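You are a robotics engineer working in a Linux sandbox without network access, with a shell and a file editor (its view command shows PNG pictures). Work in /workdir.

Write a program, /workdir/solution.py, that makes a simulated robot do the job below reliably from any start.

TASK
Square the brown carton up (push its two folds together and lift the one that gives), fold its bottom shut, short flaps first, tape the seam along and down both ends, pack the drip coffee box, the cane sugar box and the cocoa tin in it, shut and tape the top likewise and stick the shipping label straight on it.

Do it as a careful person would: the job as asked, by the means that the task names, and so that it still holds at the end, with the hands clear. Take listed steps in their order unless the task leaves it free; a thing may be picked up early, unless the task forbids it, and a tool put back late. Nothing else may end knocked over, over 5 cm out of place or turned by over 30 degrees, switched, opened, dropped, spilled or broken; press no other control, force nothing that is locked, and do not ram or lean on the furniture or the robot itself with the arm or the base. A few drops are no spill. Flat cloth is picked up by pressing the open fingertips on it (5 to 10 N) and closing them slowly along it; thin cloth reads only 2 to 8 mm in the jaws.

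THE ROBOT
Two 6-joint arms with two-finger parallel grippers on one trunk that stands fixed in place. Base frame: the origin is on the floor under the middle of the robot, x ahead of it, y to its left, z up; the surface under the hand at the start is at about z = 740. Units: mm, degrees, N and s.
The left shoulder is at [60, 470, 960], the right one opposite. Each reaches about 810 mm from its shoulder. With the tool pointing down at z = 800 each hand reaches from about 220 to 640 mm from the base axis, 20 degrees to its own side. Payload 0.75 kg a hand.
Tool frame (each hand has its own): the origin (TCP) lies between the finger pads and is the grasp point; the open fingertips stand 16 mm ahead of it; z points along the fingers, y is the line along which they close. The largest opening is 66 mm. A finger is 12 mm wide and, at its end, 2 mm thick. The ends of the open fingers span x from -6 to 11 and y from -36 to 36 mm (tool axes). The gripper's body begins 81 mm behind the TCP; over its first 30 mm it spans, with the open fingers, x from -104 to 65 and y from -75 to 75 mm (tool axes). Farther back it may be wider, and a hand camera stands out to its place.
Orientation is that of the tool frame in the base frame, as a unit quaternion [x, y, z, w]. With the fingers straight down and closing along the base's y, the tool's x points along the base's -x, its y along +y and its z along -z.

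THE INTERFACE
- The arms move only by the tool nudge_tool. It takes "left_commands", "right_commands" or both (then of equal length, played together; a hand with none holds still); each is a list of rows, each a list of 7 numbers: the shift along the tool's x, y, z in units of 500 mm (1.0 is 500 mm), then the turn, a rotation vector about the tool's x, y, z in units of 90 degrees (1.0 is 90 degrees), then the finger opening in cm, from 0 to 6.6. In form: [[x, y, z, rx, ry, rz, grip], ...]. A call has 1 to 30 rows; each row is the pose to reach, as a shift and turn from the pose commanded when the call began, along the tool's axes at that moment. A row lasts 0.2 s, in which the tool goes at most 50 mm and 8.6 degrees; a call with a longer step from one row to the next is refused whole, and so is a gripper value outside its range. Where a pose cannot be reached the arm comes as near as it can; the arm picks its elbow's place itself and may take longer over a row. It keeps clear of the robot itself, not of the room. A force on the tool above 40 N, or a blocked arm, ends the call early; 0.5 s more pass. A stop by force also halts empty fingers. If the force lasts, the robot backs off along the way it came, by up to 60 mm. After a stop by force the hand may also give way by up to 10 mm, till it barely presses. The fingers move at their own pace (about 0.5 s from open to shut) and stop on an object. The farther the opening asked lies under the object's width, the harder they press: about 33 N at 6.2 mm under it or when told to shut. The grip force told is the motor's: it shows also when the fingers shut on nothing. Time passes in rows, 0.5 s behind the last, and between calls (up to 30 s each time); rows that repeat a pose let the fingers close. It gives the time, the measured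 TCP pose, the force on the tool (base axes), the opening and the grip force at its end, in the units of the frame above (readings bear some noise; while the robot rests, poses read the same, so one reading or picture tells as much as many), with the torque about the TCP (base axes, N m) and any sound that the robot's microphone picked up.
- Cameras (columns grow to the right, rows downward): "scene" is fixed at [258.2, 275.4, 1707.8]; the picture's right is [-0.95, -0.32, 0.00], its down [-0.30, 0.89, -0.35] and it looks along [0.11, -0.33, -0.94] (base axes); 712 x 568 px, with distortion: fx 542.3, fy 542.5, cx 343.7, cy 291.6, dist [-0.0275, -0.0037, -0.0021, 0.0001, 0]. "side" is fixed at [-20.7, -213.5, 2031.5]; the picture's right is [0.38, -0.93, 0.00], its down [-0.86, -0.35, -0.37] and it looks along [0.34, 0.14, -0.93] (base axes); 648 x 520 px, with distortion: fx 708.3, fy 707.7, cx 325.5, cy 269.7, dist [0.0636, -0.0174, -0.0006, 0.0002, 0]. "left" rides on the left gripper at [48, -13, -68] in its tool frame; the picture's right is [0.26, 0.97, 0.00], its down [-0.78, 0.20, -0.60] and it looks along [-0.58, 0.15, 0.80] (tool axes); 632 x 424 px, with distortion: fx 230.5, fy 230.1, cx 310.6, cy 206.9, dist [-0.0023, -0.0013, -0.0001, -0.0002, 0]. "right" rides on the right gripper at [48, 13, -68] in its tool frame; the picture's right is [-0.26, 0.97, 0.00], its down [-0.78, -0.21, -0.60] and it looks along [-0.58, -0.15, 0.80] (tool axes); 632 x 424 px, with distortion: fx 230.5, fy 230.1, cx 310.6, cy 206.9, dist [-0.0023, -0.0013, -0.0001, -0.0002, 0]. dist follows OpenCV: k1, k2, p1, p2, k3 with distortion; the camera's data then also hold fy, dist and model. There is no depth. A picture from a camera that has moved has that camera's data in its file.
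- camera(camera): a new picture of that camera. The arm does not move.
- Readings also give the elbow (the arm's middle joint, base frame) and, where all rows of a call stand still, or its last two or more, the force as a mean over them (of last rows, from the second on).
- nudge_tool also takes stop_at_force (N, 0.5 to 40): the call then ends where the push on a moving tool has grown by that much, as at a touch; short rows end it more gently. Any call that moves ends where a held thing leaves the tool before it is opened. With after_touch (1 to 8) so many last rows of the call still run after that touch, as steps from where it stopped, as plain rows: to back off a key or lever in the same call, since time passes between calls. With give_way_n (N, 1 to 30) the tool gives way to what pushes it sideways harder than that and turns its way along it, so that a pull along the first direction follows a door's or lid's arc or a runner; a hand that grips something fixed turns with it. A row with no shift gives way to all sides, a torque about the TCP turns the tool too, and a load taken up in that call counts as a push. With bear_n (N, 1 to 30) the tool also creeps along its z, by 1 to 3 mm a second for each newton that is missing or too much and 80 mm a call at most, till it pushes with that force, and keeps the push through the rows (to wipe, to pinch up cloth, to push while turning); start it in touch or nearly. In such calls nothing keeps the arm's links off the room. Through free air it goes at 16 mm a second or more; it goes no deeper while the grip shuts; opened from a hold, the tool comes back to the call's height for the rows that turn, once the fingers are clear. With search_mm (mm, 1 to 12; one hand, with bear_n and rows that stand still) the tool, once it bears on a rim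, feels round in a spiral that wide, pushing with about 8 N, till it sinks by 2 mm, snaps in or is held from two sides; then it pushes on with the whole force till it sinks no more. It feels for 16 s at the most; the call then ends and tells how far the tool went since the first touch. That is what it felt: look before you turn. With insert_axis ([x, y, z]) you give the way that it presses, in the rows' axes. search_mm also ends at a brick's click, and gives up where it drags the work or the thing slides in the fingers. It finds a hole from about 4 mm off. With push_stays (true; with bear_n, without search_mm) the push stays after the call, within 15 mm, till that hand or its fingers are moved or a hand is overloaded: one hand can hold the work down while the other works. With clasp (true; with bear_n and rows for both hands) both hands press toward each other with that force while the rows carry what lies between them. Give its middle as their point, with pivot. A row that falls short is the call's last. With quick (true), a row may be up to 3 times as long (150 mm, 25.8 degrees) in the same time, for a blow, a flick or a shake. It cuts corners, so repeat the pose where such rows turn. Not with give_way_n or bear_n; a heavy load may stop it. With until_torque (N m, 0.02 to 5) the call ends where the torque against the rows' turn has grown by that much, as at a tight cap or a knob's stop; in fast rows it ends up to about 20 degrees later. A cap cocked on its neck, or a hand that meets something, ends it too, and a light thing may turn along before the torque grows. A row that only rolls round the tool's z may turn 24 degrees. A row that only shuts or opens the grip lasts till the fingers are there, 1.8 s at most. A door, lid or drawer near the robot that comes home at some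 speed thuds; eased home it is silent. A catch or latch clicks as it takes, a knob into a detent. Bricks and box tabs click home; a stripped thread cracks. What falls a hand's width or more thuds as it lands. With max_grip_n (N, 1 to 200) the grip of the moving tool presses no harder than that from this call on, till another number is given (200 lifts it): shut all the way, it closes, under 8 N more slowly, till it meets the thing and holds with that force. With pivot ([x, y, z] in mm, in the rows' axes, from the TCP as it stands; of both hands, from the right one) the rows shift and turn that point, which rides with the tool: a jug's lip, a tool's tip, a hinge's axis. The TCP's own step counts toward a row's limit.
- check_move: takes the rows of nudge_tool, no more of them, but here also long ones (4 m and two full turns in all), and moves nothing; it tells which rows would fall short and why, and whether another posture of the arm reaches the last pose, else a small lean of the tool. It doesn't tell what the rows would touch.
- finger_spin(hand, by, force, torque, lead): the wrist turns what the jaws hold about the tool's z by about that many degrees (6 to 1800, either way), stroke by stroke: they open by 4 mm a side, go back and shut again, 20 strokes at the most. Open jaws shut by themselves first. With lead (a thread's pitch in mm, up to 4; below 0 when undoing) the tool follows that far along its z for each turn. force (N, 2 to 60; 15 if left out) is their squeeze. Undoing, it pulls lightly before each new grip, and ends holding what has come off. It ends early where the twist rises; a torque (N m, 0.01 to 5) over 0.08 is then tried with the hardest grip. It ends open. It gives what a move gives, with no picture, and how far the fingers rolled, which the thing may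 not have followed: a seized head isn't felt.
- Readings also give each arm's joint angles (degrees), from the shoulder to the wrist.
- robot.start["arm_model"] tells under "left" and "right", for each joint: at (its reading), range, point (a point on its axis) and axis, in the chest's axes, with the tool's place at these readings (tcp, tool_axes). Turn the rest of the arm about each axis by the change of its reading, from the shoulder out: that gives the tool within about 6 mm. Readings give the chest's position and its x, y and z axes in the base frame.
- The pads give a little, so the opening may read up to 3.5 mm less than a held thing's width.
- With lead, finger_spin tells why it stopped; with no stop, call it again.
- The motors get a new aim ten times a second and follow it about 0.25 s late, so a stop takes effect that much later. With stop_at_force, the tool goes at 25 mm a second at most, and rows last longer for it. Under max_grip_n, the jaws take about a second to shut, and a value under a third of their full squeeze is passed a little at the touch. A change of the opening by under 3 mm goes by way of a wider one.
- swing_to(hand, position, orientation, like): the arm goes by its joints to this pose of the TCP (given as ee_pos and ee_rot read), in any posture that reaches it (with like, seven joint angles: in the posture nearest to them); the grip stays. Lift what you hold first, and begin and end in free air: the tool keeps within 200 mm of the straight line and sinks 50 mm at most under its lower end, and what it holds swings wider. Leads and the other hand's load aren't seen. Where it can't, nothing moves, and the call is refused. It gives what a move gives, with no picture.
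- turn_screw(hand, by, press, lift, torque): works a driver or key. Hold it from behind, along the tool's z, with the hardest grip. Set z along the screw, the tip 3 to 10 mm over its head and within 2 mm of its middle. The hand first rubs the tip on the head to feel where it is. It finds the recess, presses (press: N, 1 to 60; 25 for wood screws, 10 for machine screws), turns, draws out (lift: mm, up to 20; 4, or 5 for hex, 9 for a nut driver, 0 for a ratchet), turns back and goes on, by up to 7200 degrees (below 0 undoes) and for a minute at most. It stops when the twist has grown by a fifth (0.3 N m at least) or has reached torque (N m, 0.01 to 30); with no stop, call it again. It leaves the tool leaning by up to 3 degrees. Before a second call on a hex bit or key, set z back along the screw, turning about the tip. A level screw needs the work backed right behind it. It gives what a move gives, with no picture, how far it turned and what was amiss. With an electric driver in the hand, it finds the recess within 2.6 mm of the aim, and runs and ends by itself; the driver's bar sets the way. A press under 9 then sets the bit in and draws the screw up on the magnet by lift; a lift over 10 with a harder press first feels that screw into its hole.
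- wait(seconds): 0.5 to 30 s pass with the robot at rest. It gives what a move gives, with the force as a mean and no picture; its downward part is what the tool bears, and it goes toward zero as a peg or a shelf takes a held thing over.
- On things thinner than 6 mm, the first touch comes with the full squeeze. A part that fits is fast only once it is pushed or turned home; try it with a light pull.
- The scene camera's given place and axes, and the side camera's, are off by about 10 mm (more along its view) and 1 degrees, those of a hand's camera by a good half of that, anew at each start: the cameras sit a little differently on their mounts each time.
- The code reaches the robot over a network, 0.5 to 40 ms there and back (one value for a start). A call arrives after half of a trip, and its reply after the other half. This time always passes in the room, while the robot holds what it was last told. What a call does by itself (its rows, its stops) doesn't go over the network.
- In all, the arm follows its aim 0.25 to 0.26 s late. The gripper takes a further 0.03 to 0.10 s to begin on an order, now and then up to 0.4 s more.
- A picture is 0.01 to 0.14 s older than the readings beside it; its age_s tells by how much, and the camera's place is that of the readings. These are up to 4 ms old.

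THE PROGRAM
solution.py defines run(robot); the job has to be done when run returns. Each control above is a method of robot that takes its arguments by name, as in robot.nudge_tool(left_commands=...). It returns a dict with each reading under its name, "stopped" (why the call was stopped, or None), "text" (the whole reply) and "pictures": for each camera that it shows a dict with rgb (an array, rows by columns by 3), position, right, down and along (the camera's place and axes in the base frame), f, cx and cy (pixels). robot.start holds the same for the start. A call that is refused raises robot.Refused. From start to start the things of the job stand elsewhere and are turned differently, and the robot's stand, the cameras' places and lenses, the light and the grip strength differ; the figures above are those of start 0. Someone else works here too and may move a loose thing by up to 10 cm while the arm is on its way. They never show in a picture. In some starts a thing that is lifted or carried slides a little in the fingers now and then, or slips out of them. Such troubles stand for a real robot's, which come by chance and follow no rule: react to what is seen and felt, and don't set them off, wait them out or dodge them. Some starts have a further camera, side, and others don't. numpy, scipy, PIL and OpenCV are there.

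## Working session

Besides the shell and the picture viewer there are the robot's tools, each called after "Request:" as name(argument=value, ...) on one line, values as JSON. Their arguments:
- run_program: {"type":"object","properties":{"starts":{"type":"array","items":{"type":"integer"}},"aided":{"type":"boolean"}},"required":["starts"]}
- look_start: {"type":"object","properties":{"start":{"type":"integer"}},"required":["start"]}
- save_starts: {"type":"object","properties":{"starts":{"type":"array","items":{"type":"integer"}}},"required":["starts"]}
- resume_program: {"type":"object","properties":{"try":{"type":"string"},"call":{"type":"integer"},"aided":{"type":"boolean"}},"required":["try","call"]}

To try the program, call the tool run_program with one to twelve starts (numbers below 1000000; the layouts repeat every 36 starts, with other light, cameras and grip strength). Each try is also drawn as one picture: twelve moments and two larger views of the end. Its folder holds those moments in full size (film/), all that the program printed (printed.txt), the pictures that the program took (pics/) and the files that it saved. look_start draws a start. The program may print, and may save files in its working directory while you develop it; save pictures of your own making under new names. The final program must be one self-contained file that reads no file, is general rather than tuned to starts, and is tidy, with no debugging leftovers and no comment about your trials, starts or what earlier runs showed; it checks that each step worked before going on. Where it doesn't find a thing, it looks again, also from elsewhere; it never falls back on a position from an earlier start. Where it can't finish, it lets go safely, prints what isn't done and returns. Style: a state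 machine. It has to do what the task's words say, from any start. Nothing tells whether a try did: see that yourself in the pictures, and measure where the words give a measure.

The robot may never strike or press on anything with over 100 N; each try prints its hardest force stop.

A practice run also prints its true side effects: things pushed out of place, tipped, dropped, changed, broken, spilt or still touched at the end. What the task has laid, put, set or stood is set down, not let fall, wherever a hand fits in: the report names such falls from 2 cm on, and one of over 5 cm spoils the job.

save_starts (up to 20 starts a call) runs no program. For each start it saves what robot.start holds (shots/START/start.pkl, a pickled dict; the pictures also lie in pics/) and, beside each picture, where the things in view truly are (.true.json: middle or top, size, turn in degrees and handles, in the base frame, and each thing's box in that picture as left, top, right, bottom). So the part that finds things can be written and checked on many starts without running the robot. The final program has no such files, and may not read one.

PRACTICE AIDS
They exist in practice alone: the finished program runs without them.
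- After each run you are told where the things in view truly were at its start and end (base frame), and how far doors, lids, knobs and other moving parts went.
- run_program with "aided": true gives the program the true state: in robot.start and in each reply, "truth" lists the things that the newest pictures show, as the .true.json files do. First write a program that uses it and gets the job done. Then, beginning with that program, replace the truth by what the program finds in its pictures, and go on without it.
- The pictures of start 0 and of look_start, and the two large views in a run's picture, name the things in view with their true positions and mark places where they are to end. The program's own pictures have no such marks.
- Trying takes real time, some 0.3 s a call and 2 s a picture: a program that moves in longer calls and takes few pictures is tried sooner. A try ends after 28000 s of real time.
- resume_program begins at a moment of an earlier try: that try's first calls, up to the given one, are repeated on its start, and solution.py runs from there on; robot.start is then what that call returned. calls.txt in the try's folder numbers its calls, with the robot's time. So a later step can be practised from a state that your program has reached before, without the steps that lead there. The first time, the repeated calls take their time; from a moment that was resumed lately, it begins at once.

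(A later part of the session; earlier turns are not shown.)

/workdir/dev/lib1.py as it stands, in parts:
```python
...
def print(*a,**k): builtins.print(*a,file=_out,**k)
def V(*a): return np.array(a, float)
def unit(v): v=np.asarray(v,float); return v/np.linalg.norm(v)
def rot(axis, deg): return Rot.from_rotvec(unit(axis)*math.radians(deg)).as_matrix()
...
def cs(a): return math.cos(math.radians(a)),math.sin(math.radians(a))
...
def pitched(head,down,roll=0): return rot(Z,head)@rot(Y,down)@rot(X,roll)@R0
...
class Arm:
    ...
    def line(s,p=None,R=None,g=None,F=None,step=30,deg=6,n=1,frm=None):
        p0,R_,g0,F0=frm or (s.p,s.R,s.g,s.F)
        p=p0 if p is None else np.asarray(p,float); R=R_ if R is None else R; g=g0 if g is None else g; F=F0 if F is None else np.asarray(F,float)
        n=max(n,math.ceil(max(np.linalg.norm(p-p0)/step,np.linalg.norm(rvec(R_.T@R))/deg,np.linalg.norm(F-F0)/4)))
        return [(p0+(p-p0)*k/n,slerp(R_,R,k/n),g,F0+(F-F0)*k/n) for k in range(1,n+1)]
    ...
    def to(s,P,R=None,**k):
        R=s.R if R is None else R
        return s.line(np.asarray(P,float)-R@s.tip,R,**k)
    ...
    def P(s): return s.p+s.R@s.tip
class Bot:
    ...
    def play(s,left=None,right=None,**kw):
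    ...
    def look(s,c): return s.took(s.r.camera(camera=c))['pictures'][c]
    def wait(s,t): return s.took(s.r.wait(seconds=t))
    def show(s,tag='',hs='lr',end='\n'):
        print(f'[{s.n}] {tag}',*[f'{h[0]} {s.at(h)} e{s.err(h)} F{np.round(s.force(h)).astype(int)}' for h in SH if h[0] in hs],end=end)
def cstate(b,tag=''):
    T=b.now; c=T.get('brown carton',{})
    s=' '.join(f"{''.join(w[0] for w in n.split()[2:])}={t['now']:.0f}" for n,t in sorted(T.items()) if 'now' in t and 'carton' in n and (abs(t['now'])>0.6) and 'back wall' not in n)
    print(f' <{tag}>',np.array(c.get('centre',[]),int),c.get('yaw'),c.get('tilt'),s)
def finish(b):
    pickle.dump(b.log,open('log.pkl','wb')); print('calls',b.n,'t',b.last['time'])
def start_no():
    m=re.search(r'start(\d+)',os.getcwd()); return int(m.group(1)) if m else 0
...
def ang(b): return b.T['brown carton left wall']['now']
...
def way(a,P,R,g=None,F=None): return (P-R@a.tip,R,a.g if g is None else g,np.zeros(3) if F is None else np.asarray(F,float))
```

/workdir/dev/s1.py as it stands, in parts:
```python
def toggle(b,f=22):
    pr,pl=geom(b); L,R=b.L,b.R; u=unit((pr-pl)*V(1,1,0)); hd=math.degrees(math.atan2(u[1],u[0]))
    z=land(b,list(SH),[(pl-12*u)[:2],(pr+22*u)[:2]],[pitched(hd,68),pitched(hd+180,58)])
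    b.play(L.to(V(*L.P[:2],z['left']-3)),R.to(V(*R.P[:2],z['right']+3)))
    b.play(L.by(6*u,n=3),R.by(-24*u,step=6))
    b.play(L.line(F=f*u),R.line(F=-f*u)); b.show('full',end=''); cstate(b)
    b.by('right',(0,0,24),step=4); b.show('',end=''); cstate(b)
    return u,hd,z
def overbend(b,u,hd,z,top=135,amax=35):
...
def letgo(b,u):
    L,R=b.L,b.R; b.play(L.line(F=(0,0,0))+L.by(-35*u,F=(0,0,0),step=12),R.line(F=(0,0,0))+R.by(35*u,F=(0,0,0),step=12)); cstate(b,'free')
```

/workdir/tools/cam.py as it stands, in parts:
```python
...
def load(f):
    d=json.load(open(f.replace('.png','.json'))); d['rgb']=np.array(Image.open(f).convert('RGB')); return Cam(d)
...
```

```bash
cd /workdir && cat dev/lib1.py
```

```text
import re, math, pickle, json, os, builtins
import numpy as np
import cv2
from scipy.spatial.transform import Rotation as Rot
from scipy.optimize import least_squares
np.set_printoptions(precision=1, suppress=True, linewidth=170)
_out=open('out.txt','a',buffering=1) if 'runs' in os.getcwd() else None
def print(*a,**k): builtins.print(*a,file=_out,**k)
def V(*a): return np.array(a, float)
def unit(v): v=np.asarray(v,float); return v/np.linalg.norm(v)
def rot(axis, deg): return Rot.from_rotvec(unit(axis)*math.radians(deg)).as_matrix()
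X,Y,Z=np.eye(3)
def rvec(R): return np.degrees(Rot.from_matrix(R).as_rotvec())
def turn(v): return Rot.from_rotvec(np.radians(v)).as_matrix()
def slerp(A,B,t): return A@turn(rvec(A.T@B)*t)
def cs(a): return math.cos(math.radians(a)),math.sin(math.radians(a))
SH={'left':V(60,470,960),'right':V(60,-470,960)}
SG={'left':-1,'right':1}
LU=math.hypot(300,60); AU=math.degrees(math.atan2(60,300)); LF=300.; LT=199.8
R0=np.column_stack([-Z,Y,X])
LO=V(-175,-104,2,-175,-105,-175); HI=V(175,70,178,175,126,175)
def pitched(head,down,roll=0): return rot(Z,head)@rot(Y,down)@rot(X,roll)@R0
def chain(h,q):
    s=SG[h]; A=rot(Z,s*q[0]); ay=A@Y
    A=A@rot(Y,q[1]); e=SH[h]+A@V(60,0,300)
    A=A@rot(Y,q[2]-90); f=A@X; w=e+LF*f
    A=A@rot(X,s*q[3]); by=A@Y; A=A@rot(Y,q[4])@rot(X,s*q[5])
    return w+LT*A@X, A@R0, np.array([s*Z,ay,ay,s*f,by,s*A@X]), np.array([SH[h],SH[h],e,w,w,w])
def fk(h,q): return chain(h,q)[:2]
def iks(h,p,R):
    s=SG[h]; w=p-LT*R[:,2]-SH[h]
    q0=math.degrees(math.atan2(w[1],w[0])); r=math.hypot(w[0],w[1]); d=np.linalg.norm(w)
    if d>LU+LF-1 or d<60: return []
    a=math.degrees(math.acos((LU**2+d*d-LF**2)/(2*LU*d))); b=math.degrees(math.acos((LU**2+LF**2-d*d)/(2*LU*LF)))
    q1=90-math.degrees(math.atan2(w[2],r))-a-AU; q2=180-b+AU
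    e=Rot.from_matrix((rot(Z,q0)@rot(Y,q1+q2-90)).T@R@R0.T).as_euler('XYX',degrees=True)
    return [V(s*q0,q1,q2,s*k[0],k[1],s*k[2]) for k in (e,V((e[0]+360)%360-180,-e[1],(e[2]+360)%360-180))]
def ik(h,p,R,near):
    c=[near+(q-near+180)%360-180 for q in iks(h,p,R)]
    if not c: raise RuntimeError(f'unreachable {h} {p}')
    return min(c,key=lambda q:np.abs(q-near).sum())
SAG=np.array([[0,0,0,0],[.19,.64,.16,.43],[0,.57,.05,.38],[0,0,.92,0],[0,0,.55,-.16],[0,0,0,0]])/300
FRIC=V(.34,.13,.36,.22,.18,.42); FRIC_LOAD=V(0,.51,.36,0,0,0); GIVE=V(.76,.32,.29,.92,.51,2.)/1000
def joint_model(h,q):
    p,R,ax,pt=chain(h,q); mass=np.array([pt[2],pt[3],p,p+100*R[:,0]])
    F=np.einsum('jk,jmk->jm',ax,np.cross(mass[None]-pt[:,None],-Z)); F[:,3]-=F[:,2]
    sag=(F*SAG).sum(1)
    return sag,FRIC+FRIC_LOAD*abs(sag),p,R,ax,pt
class Arm:
    def __init__(s,h,r):
        s.h=h; s.q=np.delete(V(*r[h+'_joint angles']),2); s.dir=np.zeros(6); s.g=66.; s.F=np.zeros(3); s.tip=V(0,0,16); s.load=None
        s.p,s.R=fk(h,s.q); s.cmd=(s.p,s.R)
    def command(s,q,F):
        sag,fr,p,R,ax,pt=joint_model(s.h,q)
        tau=(ax*np.cross(p+R@s.tip-pt,F)).sum(1)
        if s.load is not None: tau+=(ax*np.cross(p+R@s.load[0]-pt,s.load[1]*Z)).sum(1)
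        return q-sag+fr*s.dir+GIVE*tau
    def step(s,p,R,g,F):
        q=ik(s.h,p,R,s.q); s.dir=np.clip(s.dir+(q-s.q)/.08,-1,1); s.q=q; s.p,s.R,s.g,s.F=p,R,g,F
        if (q<LO).any() or (q>HI).any(): print('LIMIT',s.h,q)
        return (*fk(s.h,s.command(q,F)),g)
    def line(s,p=None,R=None,g=None,F=None,step=30,deg=6,n=1,frm=None):
        p0,R_,g0,F0=frm or (s.p,s.R,s.g,s.F)
        p=p0 if p is None else np.asarray(p,float); R=R_ if R is None else R; g=g0 if g is None else g; F=F0 if F is None else np.asarray(F,float)
        n=max(n,math.ceil(max(np.linalg.norm(p-p0)/step,np.linalg.norm(rvec(R_.T@R))/deg,np.linalg.norm(F-F0)/4)))
        return [(p0+(p-p0)*k/n,slerp(R_,R,k/n),g,F0+(F-F0)*k/n) for k in range(1,n+1)]
    def by(s,d,**k): return s.line(s.p+np.asarray(d,float),**k)
    def to(s,P,R=None,**k):
        R=s.R if R is None else R
        return s.line(np.asarray(P,float)-R@s.tip,R,**k)
    @property
    def P(s): return s.p+s.R@s.tip
class Bot:
    def __init__(s,robot,arms=None):
        s.r=robot; s.last=dict(robot.start); s.n=0; s.pics={}; s.log=[]; s.T={}
        s.arm=arms or {h:Arm(h,s.last) for h in SH}; s.L=s.arm['left']; s.R=s.arm['right']; s.note()
    def note(s):
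        t=s.last.get('truth') or []
        if isinstance(t,dict): t=t['things']
        s.now={x['name']:x for x in t}; s.T.update(s.now)
    def pose(s,h): return V(*s.last[h+'_ee_pos']), Rot.from_quat(s.last[h+'_ee_rot']).as_matrix()
    def at(s,h): p,R=s.pose(h); return p+R@s.arm[h].tip
    def err(s,h): return s.at(h)-s.arm[h].P
    def force(s,h): return V(*s.last[h+'_contact_force'])
    def took(s,r):
        s.n+=1; s.last.update(r); s.pics.update(r.get('pictures') or {}); s.note()
        s.log.append((s.n,{h:dict(a.__dict__) for h,a in s.arm.items()},{k:v for k,v in r.items() if k!='pictures'}))
        for l in r['text'].split('\n'):
            if re.search('sound|hear|micro',l): print('   SOUND',l[:120])
        return r
    def play(s,left=None,right=None,**kw):
        paths={h:v for h,v in (('left',left),('right',right)) if v}
        n=max(len(v) for v in paths.values()); rows={h:[] for h in paths}; prev={h:s.arm[h].cmd for h in paths}
        for k in range(n):
            nxt={h:s.arm[h].step(*v[min(k,len(v)-1)]) for h,v in paths.items()}
            m=max(math.ceil(max(np.linalg.norm(nxt[h][0]-prev[h][0])/49,np.linalg.norm(rvec(prev[h][1].T@nxt[h][1]))/8.5,.1)) for h in paths)
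            for h in paths:
                rows[h]+=[(prev[h][0]+(nxt[h][0]-prev[h][0])*j/m,slerp(prev[h][1],nxt[h][1],j/m),nxt[h][2]) for j in range(1,m+1)]
            prev=nxt
        n=len(rows[h]); per=math.ceil(n/math.ceil(n/30))
        for i in range(0,n,per):
            a={}
            for h,v in rows.items():
                p0,R_=s.arm[h].cmd
                a[h+'_commands']=[list(map(float,np.r_[R_.T@(p-p0)/500, rvec(R_.T@R)/90, g/10])) for p,R,g in v[i:i+per]]
                s.arm[h].cmd=v[i:i+per][-1][:2]
            r=s.took(s.r.nudge_tool(**a,**kw))
            if r['stopped']:
                print('STOP',s.n,r['stopped'][:110])
                for h in rows:
                    A=s.arm[h]; A.q=np.delete(V(*r[h+'_joint angles']),2); A.p,A.R=fk(h,A.q); A.dir[:]=0; A.F=np.zeros(3); A.cmd=fk(h,A.command(A.q,A.F))
                break
        return r
    def go(s,h,P=None,R=None,kw={},**k):
        a=s.arm[h]; return s.play(**{h:a.to(a.P if P is None else P,R,**k)},**kw)
    def by(s,h,d,kw={},**k): return s.play(**{h:s.arm[h].by(d,**k)},**kw)
    def swing(s,h,P,R,near=None):
        a=s.arm[h]; p=np.asarray(P,float)-R@a.tip
        c=[q for q in iks(h,p,R) if (q>LO+3).all() and (q<HI-3).all()]
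        if not c: raise RuntimeError(f'no posture {h} {p} {iks(h,p,R)}')
        q=min(c,key=lambda q:np.abs(q[3:]-(V(0,40,0) if near is None else near)).sum())
        a.dir=np.sign(q-a.q); a.q=q; a.p,a.R,a.F=p,R,np.zeros(3); qc=a.command(q,a.F); a.cmd=fk(h,qc)
        return s.took(s.r.swing_to(hand=h,position=list(map(float,a.cmd[0])),orientation=list(map(float,Rot.from_matrix(a.cmd[1]).as_quat())),like=list(map(float,np.insert(qc,2,0)))))
    def look(s,c): return s.took(s.r.camera(camera=c))['pictures'][c]
    def wait(s,t): return s.took(s.r.wait(seconds=t))
    def show(s,tag='',hs='lr',end='\n'):
        print(f'[{s.n}] {tag}',*[f'{h[0]} {s.at(h)} e{s.err(h)} F{np.round(s.force(h)).astype(int)}' for h in SH if h[0] in hs],end=end)
def cstate(b,tag=''):
    T=b.now; c=T.get('brown carton',{})
    s=' '.join(f"{''.join(w[0] for w in n.split()[2:])}={t['now']:.0f}" for n,t in sorted(T.items()) if 'now' in t and 'carton' in n and (abs(t['now'])>0.6) and 'back wall' not in n)
    print(f' <{tag}>',np.array(c.get('centre',[]),int),c.get('yaw'),c.get('tilt'),s)
def finish(b):
    pickle.dump(b.log,open('log.pkl','wb')); print('calls',b.n,'t',b.last['time'])
def start_no():
    m=re.search(r'start(\d+)',os.getcwd()); return int(m.group(1)) if m else 0
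def resume(robot,tryname,n):
    L=pickle.load(open(f'/workdir/runs/{tryname}/log.pkl','rb')); arms={}; T={}
    for k,a,r in L:
        t=r.get('truth') or []
        T.update({x['name']:x for x in (t['things'] if isinstance(t,dict) else t)})
        if k==n:
            for h in SH: arms[h]=Arm.__new__(Arm); arms[h].__dict__.update(a[h])
            break
    b=Bot(robot,arms); b.n=n; b.log=[x for x in L if x[0]<=n]; b.T={**T,**b.T}; return b
def ang(b): return b.T['brown carton left wall']['now']
def geom(b):
    p=V(*b.T['brown carton back wall']['pivot']); q=V(*b.T['brown carton left wall']['pivot'])
    return p, q+unit(q-p)*150
def mv(b,h,P,R,g,near=None):
    b.arm[h].g=g
    if b.pose(h)[0][2]>900: b.swing(h,P,R,near)
    else: b.go(h,P,R)
def low(R,g=0):
    c=[V(x,y,16) for x in(-5,5) for y in(-2-g/2,2+g/2)]; m=min((R@k)[2] for k in c)
    return np.mean([k for k in c if (R@k)[2]<m+.3],0)
def land(b,hs,P,R,g=0):
    for h,p,r in zip(hs,P,R): b.arm[h].tip=low(r,g); mv(b,h,V(*p,790),r,g)
    b.play(**{h:b.arm[h].to(V(*p,752),step=20,n=4) for h,p in zip(hs,P)})
    b.play(**{h:b.arm[h].to(V(*p,735),step=6) for h,p in zip(hs,P)})
    return {h:b.at(h)[2] for h in hs}
def way(a,P,R,g=None,F=None): return (P-R@a.tip,R,a.g if g is None else g,np.zeros(3) if F is None else np.asarray(F,float))
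```

```bash
cd /workdir && cat dev/s1.py dev/e8.py
```

```text
def toggle(b,f=22):
    pr,pl=geom(b); L,R=b.L,b.R; u=unit((pr-pl)*V(1,1,0)); hd=math.degrees(math.atan2(u[1],u[0]))
    z=land(b,list(SH),[(pl-12*u)[:2],(pr+22*u)[:2]],[pitched(hd,68),pitched(hd+180,58)])
    b.play(L.to(V(*L.P[:2],z['left']-3)),R.to(V(*R.P[:2],z['right']+3)))
    b.play(L.by(6*u,n=3),R.by(-24*u,step=6))
    b.play(L.line(F=f*u),R.line(F=-f*u)); b.show('full',end=''); cstate(b)
    b.by('right',(0,0,24),step=4); b.show('',end=''); cstate(b)
    return u,hd,z
def overbend(b,u,hd,z,top=135,amax=35):
    L,R=b.L,b.R; L.tip=R.tip=V(-5,0,16); th0=ang(b)
    H=L.P*V(1,1,0)+u*211+Z*(z['left']+3.5-1)
    def pose(th,al,pl,pr,f):
        ca,sa=cs(al); cb,sb=cs(th-al); A=H+210*(-u*ca+Z*sa); B=H+150*(u*cb+Z*sb); d=unit(B-A); e=1+3*min(th,90)/90
        return way(L,A-e*d,pitched(hd,pl),F=f*d),way(R,B+e*d,pitched(hd+180,pr),F=-f*d)
    I=np.interp
    ths=np.arange(th0+4,top+1,4.); path=[pose(t,I(t,[50,top],[0,amax]),I(t,[15,60,top],[68,45,15]),I(t,[30,top],[58,30]),I(t,[10,25,45,90,135],[17,12,10,5,4])) for t in ths]
    for i in range(0,len(path),5):
        b.play(*map(list,zip(*path[i:i+5]))); b.show('%.0f'%ths[i:i+5][-1],end=''); cstate(b)
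    b.look('side'); b.look('scene')
    ths=np.arange(top-4,89,-4.); path=[pose(t,I(t,[94,top],[0,amax]),I(t,[100,top],[42,15]),30,I(t,[90,135],[0,4])) for t in ths]
    for i in range(0,len(path),6):
        b.play(*map(list,zip(*path[i:i+6]))); b.show('%.0f'%ths[i:i+6][-1],end=''); cstate(b)
    b.play(L.by(-40*u+25*Z,F=(0,0,0),step=10),R.by(50*u,F=(0,0,0),step=10)); cstate(b,'free')
def tube(b):
    """centre of the carton and axes: u along the front wall to the right, w toward the bottom flaps"""
    T=b.T; p=V(*T['brown carton back wall']['pivot']); q=V(*T['brown carton left wall']['pivot']); u=unit(p-q)
    a=V(*T['brown carton left wall']['axis']); c=V(*T['brown carton left wall']['centre'])+u*106.7
    return c,u,unit(a)
def clasp(b,c,u,r0,p0=30,f=7):
    L,R=b.L,b.R; L.tip=R.tip=V(0,0,16); hd=math.degrees(math.atan2(u[1],u[0]))
    RL,RR=pitched(hd,p0,r0),pitched(hd+180,p0,-r0)
    b.play(L.to(c-u*150,RL,g=66),R.to(c+u*150,RR,g=66))
    b.play(L.to(c-u*110,step=12),R.to(c+u*110,step=12)); b.play(L.line(F=f*u),R.line(F=-f*u)); b.show('clasp',end=''); cstate(b)
def carry(b,keys,f=7):
    """keys: (centre, heading, roll, pitch)"""
    L,R=b.L,b.R; P=[]
    for a,e in zip(keys,keys[1:]):
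        n=math.ceil(max(np.linalg.norm(e[0]-a[0])/20,*[abs(e[k]-a[k])/5 for k in(1,2,3)],1))
        for k in range(1,n+1):
            c,hd,r,p=[x+(y-x)*k/n for x,y in zip(a,e)]; u=V(*cs(hd),0); tilt=p*math.cos(math.radians(r))
            P.append((way(L,c-110*u,pitched(hd,0,r)@rot(Y,tilt),F=f*u),way(R,c+110*u,pitched(hd+180,0,-r)@rot(Y,tilt),F=-f*u)))
    b.play(*map(list,zip(*P))); b.show('carry',end=''); cstate(b)
def letgo(b,u):
    L,R=b.L,b.R; b.play(L.line(F=(0,0,0))+L.by(-35*u,F=(0,0,0),step=12),R.line(F=(0,0,0))+R.by(35*u,F=(0,0,0),step=12)); cstate(b,'free')
def run(robot):
    b=Bot(robot); s=start_no(); v=s//36
    try:
        u,hd,z=toggle(b)
        if ang(b)<6: return
        overbend(b,u,hd,z,[135,140][v],[35,50][v]); b.wait(2); cstate(b); b.look('side')
        c,u,w=tube(b); hd=math.degrees(math.atan2(u[1],u[0])); print(c,u,w)
        clasp(b,c,u,0)
        c2=V(410,-110,740+79+50)
        carry(b,[(c,hd,0,30),(c+75*Z,hd,0,10)]); carry(b,[(c+75*Z,hd,0,10),(c2+30*Z,-80,-90,0)]); b.look('side')
        print(tube(b)); carry(b,[(c2+30*Z,-80,-90,0),(c2-2*Z,-80,-90,0)]); letgo(b,V(*cs(-80),0)); b.look('side'); b.look('scene')
        print(b.L.q,b.R.q)
    finally: finish(b)
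```

View /workdir/start0/pics/000_scene.png

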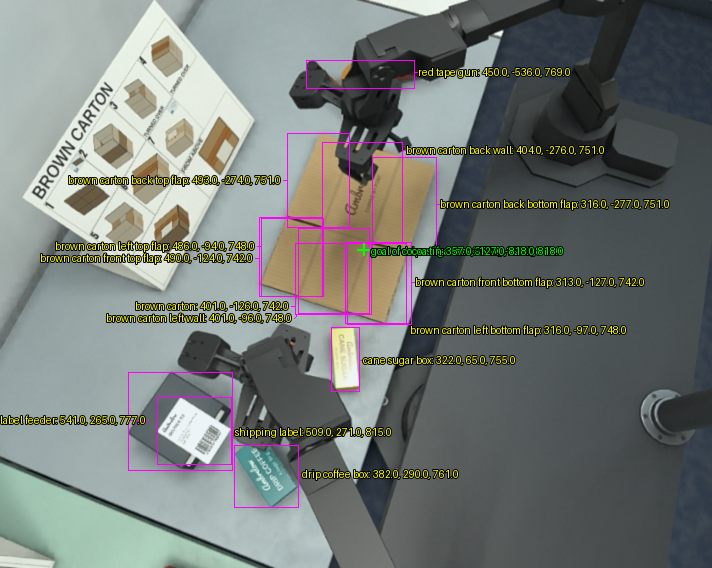

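```bash
cd /workdir && cat runs/012_start12/out.txt; ls runs/012_start12 runs/012_start12/*/; python3 -c "
import json
d=json.load(open('shots/12/'+[f for f in __import__('os').listdir('shots/12') if f.endswith('.true.json')][0]))
print(json.dumps(d)[:6000])
" || ls shots/12 shots/12/*
```

```text
[7] full l [436.3  65.  744.2] e[3.3 1.  3.8] F[-3 28  3] r [ 437.7 -304.3  741.4] e[ 4.7 -4.3 -0. ] F[  0 -26   1] <> [435 -43 742] -90.0 0 lw=2
[8]  l [436.3  64.5 744.2] e[3.3 0.5 3.8] F[-2 25  1] r [ 437.4 -300.6  770.4] e[ 4.4 -0.6  5. ] F[  3 -22   0] <> [435 -44 742] -90.0 0 lw=14
[9] 34 l [428.1  46.5 751.6] e[-4.9 -9.3  6.2] F[ 5  4 -4] r [ 433.5 -276.4  832.9] e[0.5 6.7 3.3] F[ 0 -8  1] <> [427 -55 744] -89.0 1 lw=39
[10] 54 l [424.2  44.  759.4] e[ -8.8 -12.3   8.9] F[ 4  1 -6] r [ 428.9 -239.9  869.5] e[-4.1 10.9  4.2] F[ 0 -5  0] <> [423 -60 748] -89.0 4 lw=63
[11] 74 l [425.4  43.5 787.7] e[ -7.6 -10.4   7.4] F[ 4 -1 -5] r [ 427.9 -217.5  883.7] e[-5.1  7.9  1.9] F[-4 -3  1] <> [423 -59 764] -89.0 11 lw=78
[12] 94 l [427.7  40.6 813.9] e[-5.3 -6.6  4.5] F[ 4 -2 -4] r [ 428.8 -192.1  891.9] e[-4.2  5.  -0.6] F[-4 -4  0] <> [425 -59 778] -89.0 18 lw=95
[13] 114 l [426.4  30.9 839.9] e[-6.6 -5.   2.3] F[ 3  0 -4] r [ 428.4 -161.8  896.8] e[-4.6  4.9 -0.1] F[-4 -3  1] <> [424 -64 792] -89.0 25 lw=114
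[14] 134 l [428.6  15.4 867.2] e[-4.4 -5.4  3.3] F[-3  4  1] r [ 429.2 -132.1  895.4] e[-3.8  4.1  0.7] F[-4 -3  1] <> [432 -73 805] -85.0 34 lw=134
[17] 111 l [432.   48.7 801. ] e[-1.  -1.9  4.3] F[-4  4  2] r [ 429.8 -140.3  897.7] e[-3.2  2.5  0.9] F[ 4  2 -2] <> [430 -53 770] -89.0 16 lw=110 rw=110
[18] 91 l [434.9  55.9 751.5] e[ 1.9 -1.1  7.9] F[-8  9 14] r [ 432.1 -157.3  900.7] e[-0.9 -0.4  2.4] F[ 5  1 -3] <> [431 -53 742] -89.0 0 lw=87 rw=87
 <free> [431 -53 742] -89.0 0 lw=74 rw=74
 <> [431 -53 742] -89.0 0 lw=74 rw=74
[431.  -73.7 816. ] [ 0. -1.  0.] [-1. -0.  0.]
[24] clasp l [432.9  38.9 816.4] e[3.9 2.6 0.4] F[-2 10  2] r [ 433.6 -184.8  815.8] e[ 0.4 -1.1 -0.2] F[ -5 -11   1] <> [434 -51 742] -90.0 0 lw=74 rw=74
[25] carry l [429.5  36.8 891.2] e[0.5 0.5 0.2] F[ 6  3 -4] r [ 429.8 -179.8  891.8] e[-3.3  3.9  0.8] F[ 3 -4 -3] <> [431 -74 815] -90.0 0 lw=90 rw=90
[26] carry l [387.5  -3.3 896.8] e[-3.4 -1.6 -2.2] F[ 2  3 -5] r [ 425.1 -214.4  897.5] e[-4.   3.9 -1.5] F[-3 -5  2] <> [ 349 -121  803] -81.0 21 lw=88 rw=88
(array([ 375.3, -116.2,  874.6]), array([ 0.2, -1. ,  0. ]), array([-0.9, -0.1,  0.4]))
[28] carry l [387.4  -3.8 867.3] e[-3.5 -2.1  0.3] F[-3  7  2] r [ 426.1 -214.9  865.9] e[-3.   3.5 -1.1] F[-2 -5  2] <> [ 383 -115  752] -80.0 5 ftf=1 lw=88 rw=88
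 <free> [ 377 -112  742] -80.0 0 ftf=1 lw=74 rw=74
[ 38.   42.1 114.5 135.6  72.8 -73.9] [  0.6  46.2 102.8  82.   94.8 -59.3]
calls 31 t 42.2
runs/012_start12:
calls.txt
film
film.png
log.pkl
out.txt
pics
printed.txt
solution.py

runs/012_start12/film/:
00_0s.png
01_5s.png
02_5s.png
03_12s.png
04_18s.png
05_23s.png
06_23s.png
07_30s.png
08_40s.png
09_42s.png
10_42s.png
11_42s.png

runs/012_start12/pics/:
000_left.json
000_left.png
000_right.json
000_right.png
000_scene.json
000_scene.png
000_side.json
000_side.png
018_side.json
018_side.png
019_scene.json
019_scene.png
025_side.json
025_side.png
032_side.json
032_side.png
035_side.json
035_side.png
036_scene.json
036_scene.png
shots/12/start.pkl

shots/12:
pics
start.pkl

shots/12/pics:
000_left.json
000_left.png
000_left.true.json
000_right.json
000_right.png
000_right.true.json
000_scene.json
000_scene.png
000_scene.true.json
000_side.json
000_side.png
000_side.true.jsonTraceback (most recent call last):
  File "<string>", line 3, in <module>
    d=json.load(open('shots/12/'+[f for f in __import__('os').listdir('shots/12') if f.endswith('.true.json')][0]))
                                 ~~~~~~~~~~~~~~~~~~~~~~~~~~~~~~~~~~~~~~~~~~~~~~~~~~~~~~~~~~~~~~~~~~~~~~~~~~~~~^^^
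IndexError: list index out of range
```

```bash
cd /workdir && python3 -c "
import json
d=json.load(open('shots/12/pics/000_scene.true.json'))
for t in (d['things'] if isinstance(d,dict) else d): print(json.dumps(t))
" | cut -c1-520; cat dev/e4.py | head -70
```

```text
{"name": "brown carton", "centre": [433.0, -47.0, 742.0], "size": [210.0, 101.0, 4.0], "yaw": -90.0, "tilt": 0, "foot_top_z": [740.0, 743.0]}
{"name": "drip coffee box", "centre": [317.0, 152.0, 761.0], "size": [105.0, 52.0, 42.0], "yaw": -160.0, "tilt": 0, "foot_top_z": [740.0, 782.0], "box": [219, 349, 277, 428]}
{"name": "brown carton inside", "top": [388.0, -47.0, 818.0], "size": [198.0, 138.0], "yaw": -90.0}
{"name": "cane sugar box", "centre": [403.0, 263.0, 755.0], "size": [108.0, 42.0, 30.0], "yaw": -139.0, "tilt": 0, "foot_top_z": [740.0, 770.0], "box": [147, 302, 213, 372]}
{"name": "cocoa tin", "centre": [599.0, 94.0, 760.0], "size": [54.0, 54.0, 40.0], "yaw": 92.0, "tilt": 0, "foot_top_z": [740.0, 780.0], "box": [268, 195, 303, 234]}
{"name": "shipping label", "centre": [531.0, 258.0, 815.0], "size": [64.0, 100.0, 0.0], "yaw": -90.0, "tilt": 0, "foot_top_z": [814.0, 816.0], "box": [153, 216, 197, 278]}
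{"name": "label feeder", "centre": [564.0, 258.0, 777.0], "size": [120.0, 118.0, 75.0], "yaw": -90.0, "tilt": 0, "foot_top_z": [740.0, 815.0], "box": [142, 191, 224, 270]}
{"name": "brown carton back bottom flap", "centre": [344.0, -197.0, 751.0], "handles": [[314.0, -231.0, 751.0]], "moves": "turns", "axis": [0.0, -1.0, 0.0], "pivot": [382.0, -197.0, 751.0], "now": 0.0, "shut_open": [90.0, 0.0], "box": [408, 343, 519, 393]}
{"name": "brown carton front bottom flap", "centre": [344.0, -47.0, 742.0], "handles": [[314.0, -13.0, 742.0]], "moves": "turns", "axis": [0.0, 1.0, 0.0], "pivot": [382.0, -47.0, 742.0], "now": 0.0, "shut_open": [90.0, 0.0], "box": [313, 354, 444, 395]}
{"name": "brown carton left bottom flap", "centre": [348.0, -17.0, 748.0], "handles": [[318.0, -41.0, 749.0]], "moves": "turns", "axis": [0.0, -1.0, 0.03], "pivot": [386.0, -17.0, 748.0], "now": 0.0, "shut_open": [90.0, 0.0], "box": [312, 342, 406, 393]}
{"name": "brown carton back wall", "centre": [433.0, -197.0, 751.0], "moves": "turns", "axis": [-1.0, 0.0, 0.0], "pivot": [433.0, -302.0, 749.0], "now": 178.0, "shut_open": [90.0, 0.0], "box": [401, 277, 533, 344]}
{"name": "brown carton left wall", "centre": [433.0, -17.0, 748.0], "moves": "turns", "axis": [-1.0, 0.0, 0.0], "pivot": [433.0, -92.0, 749.0], "now": 2.0, "shut_open": [90.0, 0.0], "box": [309, 283, 403, 345]}
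{"name": "brown carton left top flap", "centre": [518.0, -17.0, 748.0], "handles": [[548.0, -17.0, 748.0]], "moves": "turns", "axis": [0.0, 1.0, -0.03], "pivot": [480.0, -17.0, 748.0], "now": 0.0, "shut_open": [90.0, 0.0], "box": [310, 239, 400, 287]}
{"name": "brown carton back top flap", "centre": [522.0, -197.0, 751.0], "handles": [[552.0, -197.0, 751.0]], "moves": "turns", "axis": [0.0, 1.0, 0.0], "pivot": [484.0, -197.0, 751.0], "now": 0.0, "shut_open": [90.0, 0.0], "box": [402, 234, 530, 281]}
{"name": "brown carton front top flap", "centre": [522.0, -47.0, 742.0], "handles": [[552.0, -47.0, 742.0]], "moves": "turns", "axis": [0.0, -1.0, 0.0], "pivot": [484.0, -47.0, 742.0], "now": 0.0, "shut_open": [90.0, 0.0], "box": [310, 239, 403, 283]}
{"name": "scrap tray", "centre": [423.0, 605.0, 754.0], "size": [150.0, 120.0, 28.0], "yaw": -90.0, "tilt": 0, "foot_top_z": [740.0, 768.0], "box": [-31, 289, 15, 340]}
def carton(b):
    T=b.truth(); w=T['brown carton left wall']; return w['now']
def setz(b,h,z,n=4):
    for i in range(n):
        d=z-b.pose(h)[0][2]
        if abs(d)<.6: break
        b.go(h,b.cmd[h][0]+V(0,0,d+np.sign(d)*1.0))
def geom(b):
    T=b.truth(); p=V(*T['brown carton back wall']['pivot']); q=V(*T['brown carton left wall']['pivot'])
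    return p, q+unit(q-p)*150
def trial(b,name,RL,RR,zs,lift,fmax=27):
    pr,pl=geom(b)
    tl=RL@V(2.5,0,16); tr=RR@V(2.5,0,16)
    for h,p,R in(('left',V(pl[0],pl[1]+22,790)-tl,RL),('right',V(pr[0],pr[1]-22,790)-tr,RR)):
        b.grip[h]=0
        if b.pose(h)[0][2]>900: b.swing(h,p,R)
        else: b.go(h,p,R,0)
    both(b,*[b.line(h,b.cmd[h][0]+V(0,0,-22),g=0,n=3) for h in SH])
    z0={}
    for h in SH: touch(b,h,-Z,40); z0[h]=b.pose(h)[0][2]
    c0={h:b.cmd[h][0].copy() for h in SH}
    for zl,zr in zs:
        pr,pl=geom(b)
        for h,z in(('left',zl),('right',zr)):
            if z: setz(b,h,z0[h]+z)
        both(b,b.line('left',V(c0['left'][0],pl[1]-tl[1]+2,b.cmd['left'][0][2]),step=8),b.line('right',V(c0['right'][0],pr[1]-tr[1]+2,b.cmd['right'][0][2]),step=8))
        zc=[b.pose(h)[0][2]-z0[h] for h in SH]
        for k in range(8):
            f=-b.force('right')[1]
            if f>fmax-2: break
            d=min(18,(fmax-f)*2)
            r=both(b,b.line('left',b.cmd['left'][0]+V(0,-d*.7,0),n=3),b.line('right',b.cmd['right'][0]+V(0,d,0),n=3))
            if r['stopped'] or carton(b)>5: break
        a=[carton(b)]; f=b.force('right')[1]; gap=(b.pose('left')[0]+tl-b.pose('right')[0]-tr)[1]
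        for k in range(3):
            b.go(lift,b.cmd[lift][0]+V(0,0,15),step=6); a.append(carton(b))
        c=b.truth().get('brown carton',{})
        print(name,(zl,zr),'zc',np.array(zc),'F %.0f gap %.0f'%(f,gap),'angles',a,'tilt',c.get('tilt'),'F',b.force('right'))
        if a[-1]>6: return True
        b.go(lift,b.cmd[lift][0]+V(0,0,-40),step=12)
        pr,pl=geom(b)
        both(b,b.line('left',V(c0['left'][0],pl[1]+25-tl[1],b.cmd['left'][0][2]),step=15),b.line('right',V(c0['right'][0],pr[1]-25-tr[1],b.cmd['right'][0][2]),step=15))
        both(b,*[b.line(h,V(*b.cmd[h][0][:2],c0[h][2]),n=2) for h in SH])
    both(b,*[b.line(h,b.cmd[h][0]+V(0,0,40)) for h in SH])
def onward(b):
    for k in range(14):
        th=carton(b); co,si=cs(th+5)
        b.go('right',b.cmd['right'][0]+V(0,si,co)*22+(V(0,-8,0) if -b.force('right')[1]>12 else 0),step=8); b.show('',['right']); cstate(b)
        if th>100: break
    b.look('scene'); b.look('side')
    b.go('right',b.cmd['right'][0]+V(0,-120,0),step=10); cstate(b); b.took(b.r.wait(seconds=3)); cstate(b)
def expA(b,v):
    if v==0:
        ok=trial(b,'c0',pitched(-90,77,0),pitched(90,75,0),[(0,3),(0,5),(0,7)],'right') or trial(b,'c0L',pitched(-90,77,0),pitched(90,75,0),[(0,5),(0,0)],'left')
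    if v==1:
        ok=trial(b,'c90',pitched(-90,50,-90),pitched(90,50,90),[(0,4),(0,6),(0,8)],'right',32) or trial(b,'c90L',pitched(-90,50,-90),pitched(90,50,90),[(0,6)],'left',32)
    if v==2:
        ok=trial(b,'vert0',pitched(-90,86,0),pitched(90,86,0),[(0,0)],'right',33) or trial(b,'vert0L',pitched(-90,86,0),pitched(90,86,0),[(0,0)],'left',33) or trial(b,'vert90',pitched(-90,90,-90),pitched(90,90,90),[(0,0)],'right',33) or trial(b,'vert90L',pitched(-90,84,-90),pitched(90,84,90),[(0,0)],'left',33)
    if ok: onward(b)
def pick(b):
    b.look('right')
    g=b.truth()['red tape gun']; G=rot(Z,g['yaw']); H=V(*g['handles'][0])+G@V(15,0,0)
    R=pitched(g['yaw'],45)
    b.swing('right',H+V(0,0,80),R)
    b.go('right',H+V(0,0,35),g=45); reach(b,'right',H+V(0,0,35),R,n=1)
    b.go('right',H+V(0,0,0),step=15); reach(b,'right',H,R,2,1)
    b.play({'right':b.line('right',g=0,n=5)})
    tipp=H+G@V(230,0,-25); path=[]; p0=b.cmd['right'][0]
    for a in range(5,91,5):
        A=rot(G@Y,a); path.append((tipp+A@(p0-tipp)+V(0,0,a*.3),pitched(g['yaw'],45+a/2),0))
```

View /workdir/runs/012_start12/film.png

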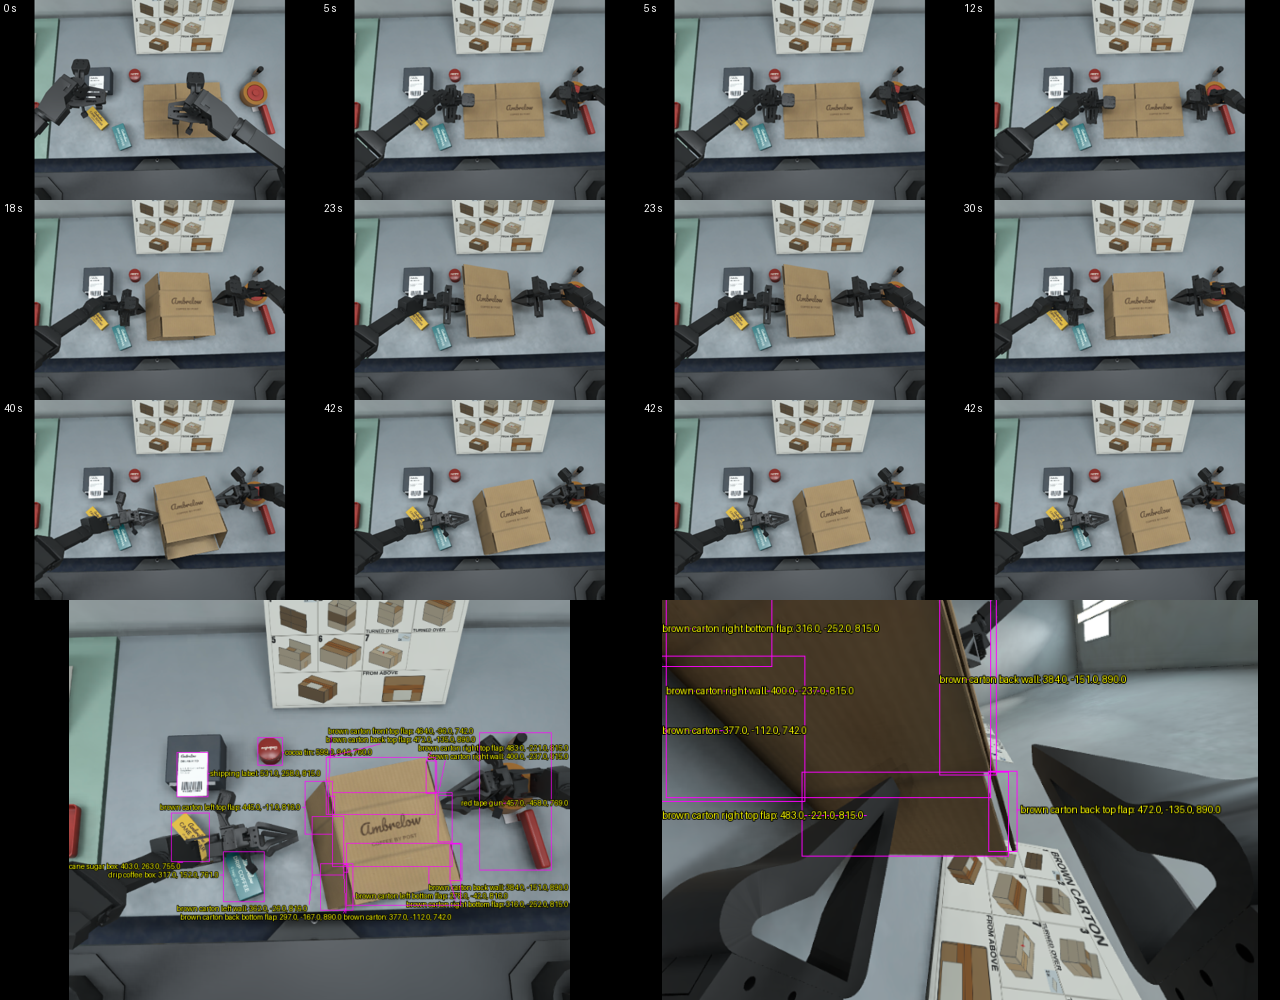

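```bash
cd /workdir && ls view | head -80; python3 - <<'E'
import cv2
im=cv2.imread('runs/012_start12/pics/036_scene.png'); print(im.shape)
im=cv2.imread('start0/pics/000_scene.png')
E
ls runs/012_start12/film.png; cat tools/cam.py | head -50
```

```text
a.png
b.png
m.png
(568, 712, 3)
runs/012_start12/film.png
exec(open('/workdir/dev/lib0.py').read())
from PIL import Image
from scipy.optimize import least_squares
class Cam:
    def __init__(s,d):
        s.p=V(*d['position']); M=np.column_stack([d['right'],d['down'],d['along']]); u,_,vt=np.linalg.svd(M); s.R=u@vt
        s.K=np.array([[d['f'],0,d['cx']],[0,d['fy'],d['cy']],[0,0,1.]]); s.dist=V(*d['dist']); s.rgb=d.get('rgb')
    def moved(s,x):
        import copy; c=copy.copy(s); c.p=s.p+x[:3]; c.R=Rot.from_rotvec(np.radians(x[3:])).as_matrix()@s.R; return c
    def proj(s,P):
        Q=(np.asarray(P,float)-s.p)@s.R; z=np.maximum(Q[...,2],1e-3); x=Q[...,0]/z; y=Q[...,1]/z; r=np.minimum(x*x+y*y,4); k=s.dist
        f=1+k[0]*r+k[1]*r*r
        return np.stack([s.K[0,0]*(x*f+2*k[2]*x*y+k[3]*(r+2*x*x))+s.K[0,2], s.K[1,1]*(y*f+k[2]*(r+2*y*y)+2*k[3]*x*y)+s.K[1,2]],-1)
    def ray(s,uv):
        n=cv2.undistortPoints(np.asarray(uv,float).reshape(-1,1,2),s.K,s.dist).reshape(-1,2)
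        return np.c_[n,np.ones(len(n))]@s.R.T
    def onz(s,uv,z):
        d=s.ray(uv); return s.p+d*((z-s.p[2])/d[:,2])[:,None]
    def ortho(s,o,ex,ey,w,h,res=1.):
        u,v=np.meshgrid((np.arange(int(w/res))*res-w/2),(np.arange(int(h/res))*res-h/2))
        P=o+u[...,None]*ex+v[...,None]*ey; m=s.proj(P).astype(np.float32)
        return cv2.remap(s.rgb,m[...,0],m[...,1],cv2.INTER_CUBIC)
def load(f):
    d=json.load(open(f.replace('.png','.json'))); d['rgb']=np.array(Image.open(f).convert('RGB')); return Cam(d)
def corners(t):
    s=V(*t['size'])/2; R=rot(Z,t['yaw'])
    return V(*t['centre'])+np.array([[a,b,c] for a in(-1,1) for b in(-1,1) for c in(-1,1)])*s@R.T
def grid(im,res,step=20):
    im=im.copy(); h,w=im.shape[:2]
    for k in range(-30,31):
        x=int(w/2+k*step/res); y=int(h/2+k*step/res)
        for yy in range(-30,31):
            cv2.circle(im,(x,int(h/2+yy*step/res)),2 if k and yy else 3,(0,0,255),-1)
        cv2.putText(im,str(k*step),(x-10,12),0,.4,(255,0,0)); cv2.putText(im,str(k*step),(0,y+4),0,.4,(255,0,0))
    return im
```

```bash
cd /workdir && python3 - <<'E'
import cv2
im=cv2.imread('runs/012_start12/film/00_0s.png'); print(im.shape)
im=cv2.imread('start0/pics/000_scene.png')
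import numpy as np
# leaflet rectified from start 0 scene
src=np.float32([[22,198],[156,0],[272,140],[166,290]])
dst=np.float32([[0,0],[1000,0],[1000,760],[0,760]])
w=cv2.warpPerspective(im,cv2.getPerspectiveTransform(src,dst),(1000,760),flags=cv2.INTER_CUBIC)
import glob
im=cv2.imread('shots/0/pics/000_scene.png')
w=cv2.warpPerspective(im,cv2.getPerspectiveTransform(src,dst),(1000,760),flags=cv2.INTER_CUBIC)
cv2.imwrite('view/a.png',w)
E
```

```text
(400, 640, 3)
```

View /workdir/view/a.png

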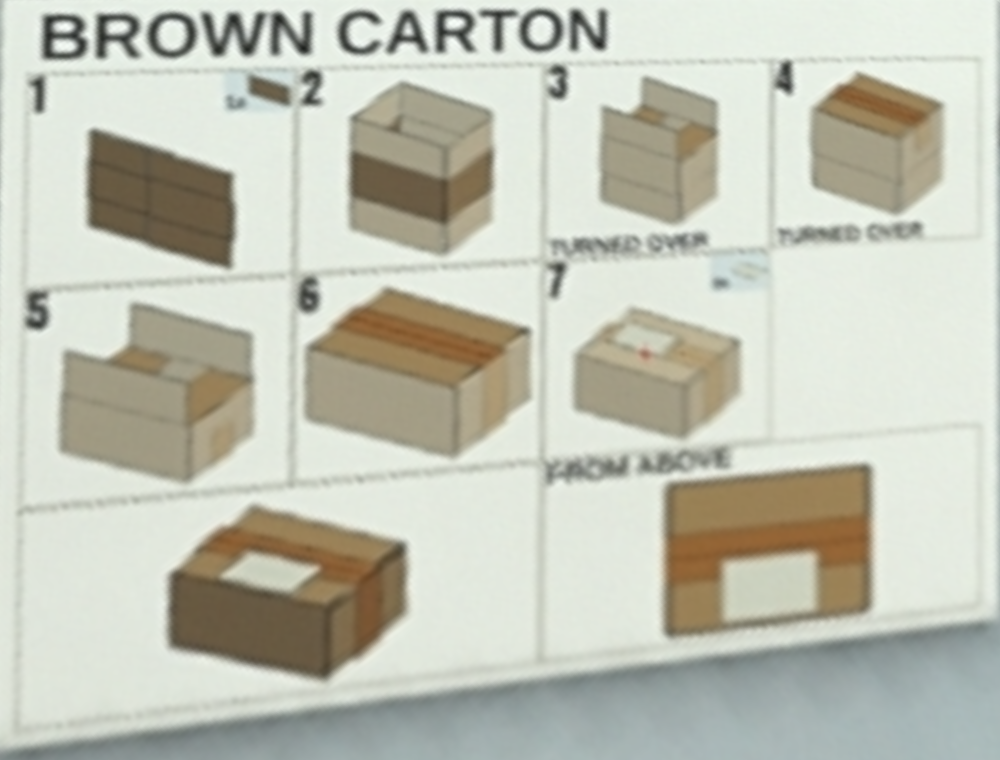

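```bash
cd /workdir && cat > dev/s2.py <<'E'
def frame(b):
    """centre, u (along the long walls), v (front to back), w (toward the bottom flaps)"""
    T=b.T; p=V(*T['brown carton back wall']['pivot']); q=V(*T['brown carton left wall']['pivot']); u=unit(p-q)
    w=unit(V(*T['brown carton left wall']['axis'])); v=unit(q-V(*T['brown carton left wall']['centre'])-1.75*u)
    return (p+q)/2-75*v,u,v,w
def head(u): return math.degrees(math.atan2(u[1],u[0]))
def clasp2(b,c,hd,r0,p0,f,g,ro=0,e=108):
    L,R=b.L,b.R; L.tip=R.tip=V(0,0,16); u=V(*cs(hd),0); tilt=p0*math.cos(math.radians(r0))
    RL,RR=pitched(hd,0,r0)@rot(Y,tilt),pitched(hd+180,0,-r0)@rot(Y,tilt)@rot(Z,ro)
    b.play(L.to(c-u*150,RL,g=g),R.to(c+u*150,RR,g=g))
    b.play(L.to(c-u*e,step=12),R.to(c+u*e,step=12)); b.play(L.line(F=f*u),R.line(F=-f*u)); b.show('clasp',end=''); cstate(b)
def carry2(b,keys,f,ro=0,e=108):
    L,R=b.L,b.R; P=[]
    for a,z in zip(keys,keys[1:]):
        n=math.ceil(max(np.linalg.norm(z[0]-a[0])/20,*[abs(z[k]-a[k])/5 for k in(1,2,3)],1))
        for k in range(1,n+1):
            c,hd,r,p=[x+(y-x)*k/n for x,y in zip(a,z)]; u=V(*cs(hd),0); tilt=p*math.cos(math.radians(r))
            P.append((way(L,c-e*u,pitched(hd,0,r)@rot(Y,tilt),F=f*u),way(R,c+e*u,pitched(hd+180,0,-r)@rot(Y,tilt)@rot(Z,ro),F=-f*u)))
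    b.play(*map(list,zip(*P))); b.show('carry',end=''); cstate(b)
E
cat > dev/e9.py <<'E'
def run(robot):
    b=Bot(robot); s=start_no(); v=s//36
    try:
        u,hd,z=toggle(b)
        if ang(b)<6: return
        overbend(b,u,hd,z,135,40); b.wait(1); cstate(b)
        c,u,vv,w=frame(b); hd=head(u); print(c,u,vv,w)
        g,f,p,ro=[(0,15,30,0),(20,15,30,0),(66,15,25,0),(0,22,20,0)][v]
        clasp2(b,c,hd,0,p,f,g,ro)
        c2=V(400,-70,740+126.5)
        k=[(c,hd,0,p),(c+95*Z,hd,0,0),((c+c2)/2*V(1,1,0)+915*Z,-85,-45,0),(c2+45*Z,-80,-90,0),(c2-1*Z,-80,-90,0)]
        for i in range(4): carry2(b,k[i:i+2],f,ro); print('     ',frame(b)[0])
        letgo(b,V(*cs(-80),0)); b.look('side'); b.look('scene'); cstate(b); print(frame(b))
    finally: finish(b)
E
sed -i "s/    b.look('side'); b.look('scene')\n    ths//" dev/s1.py; cat dev/lib1.py dev/s1.py dev/s2.py dev/e9.py > solution.py
```

```text
(no output)
```

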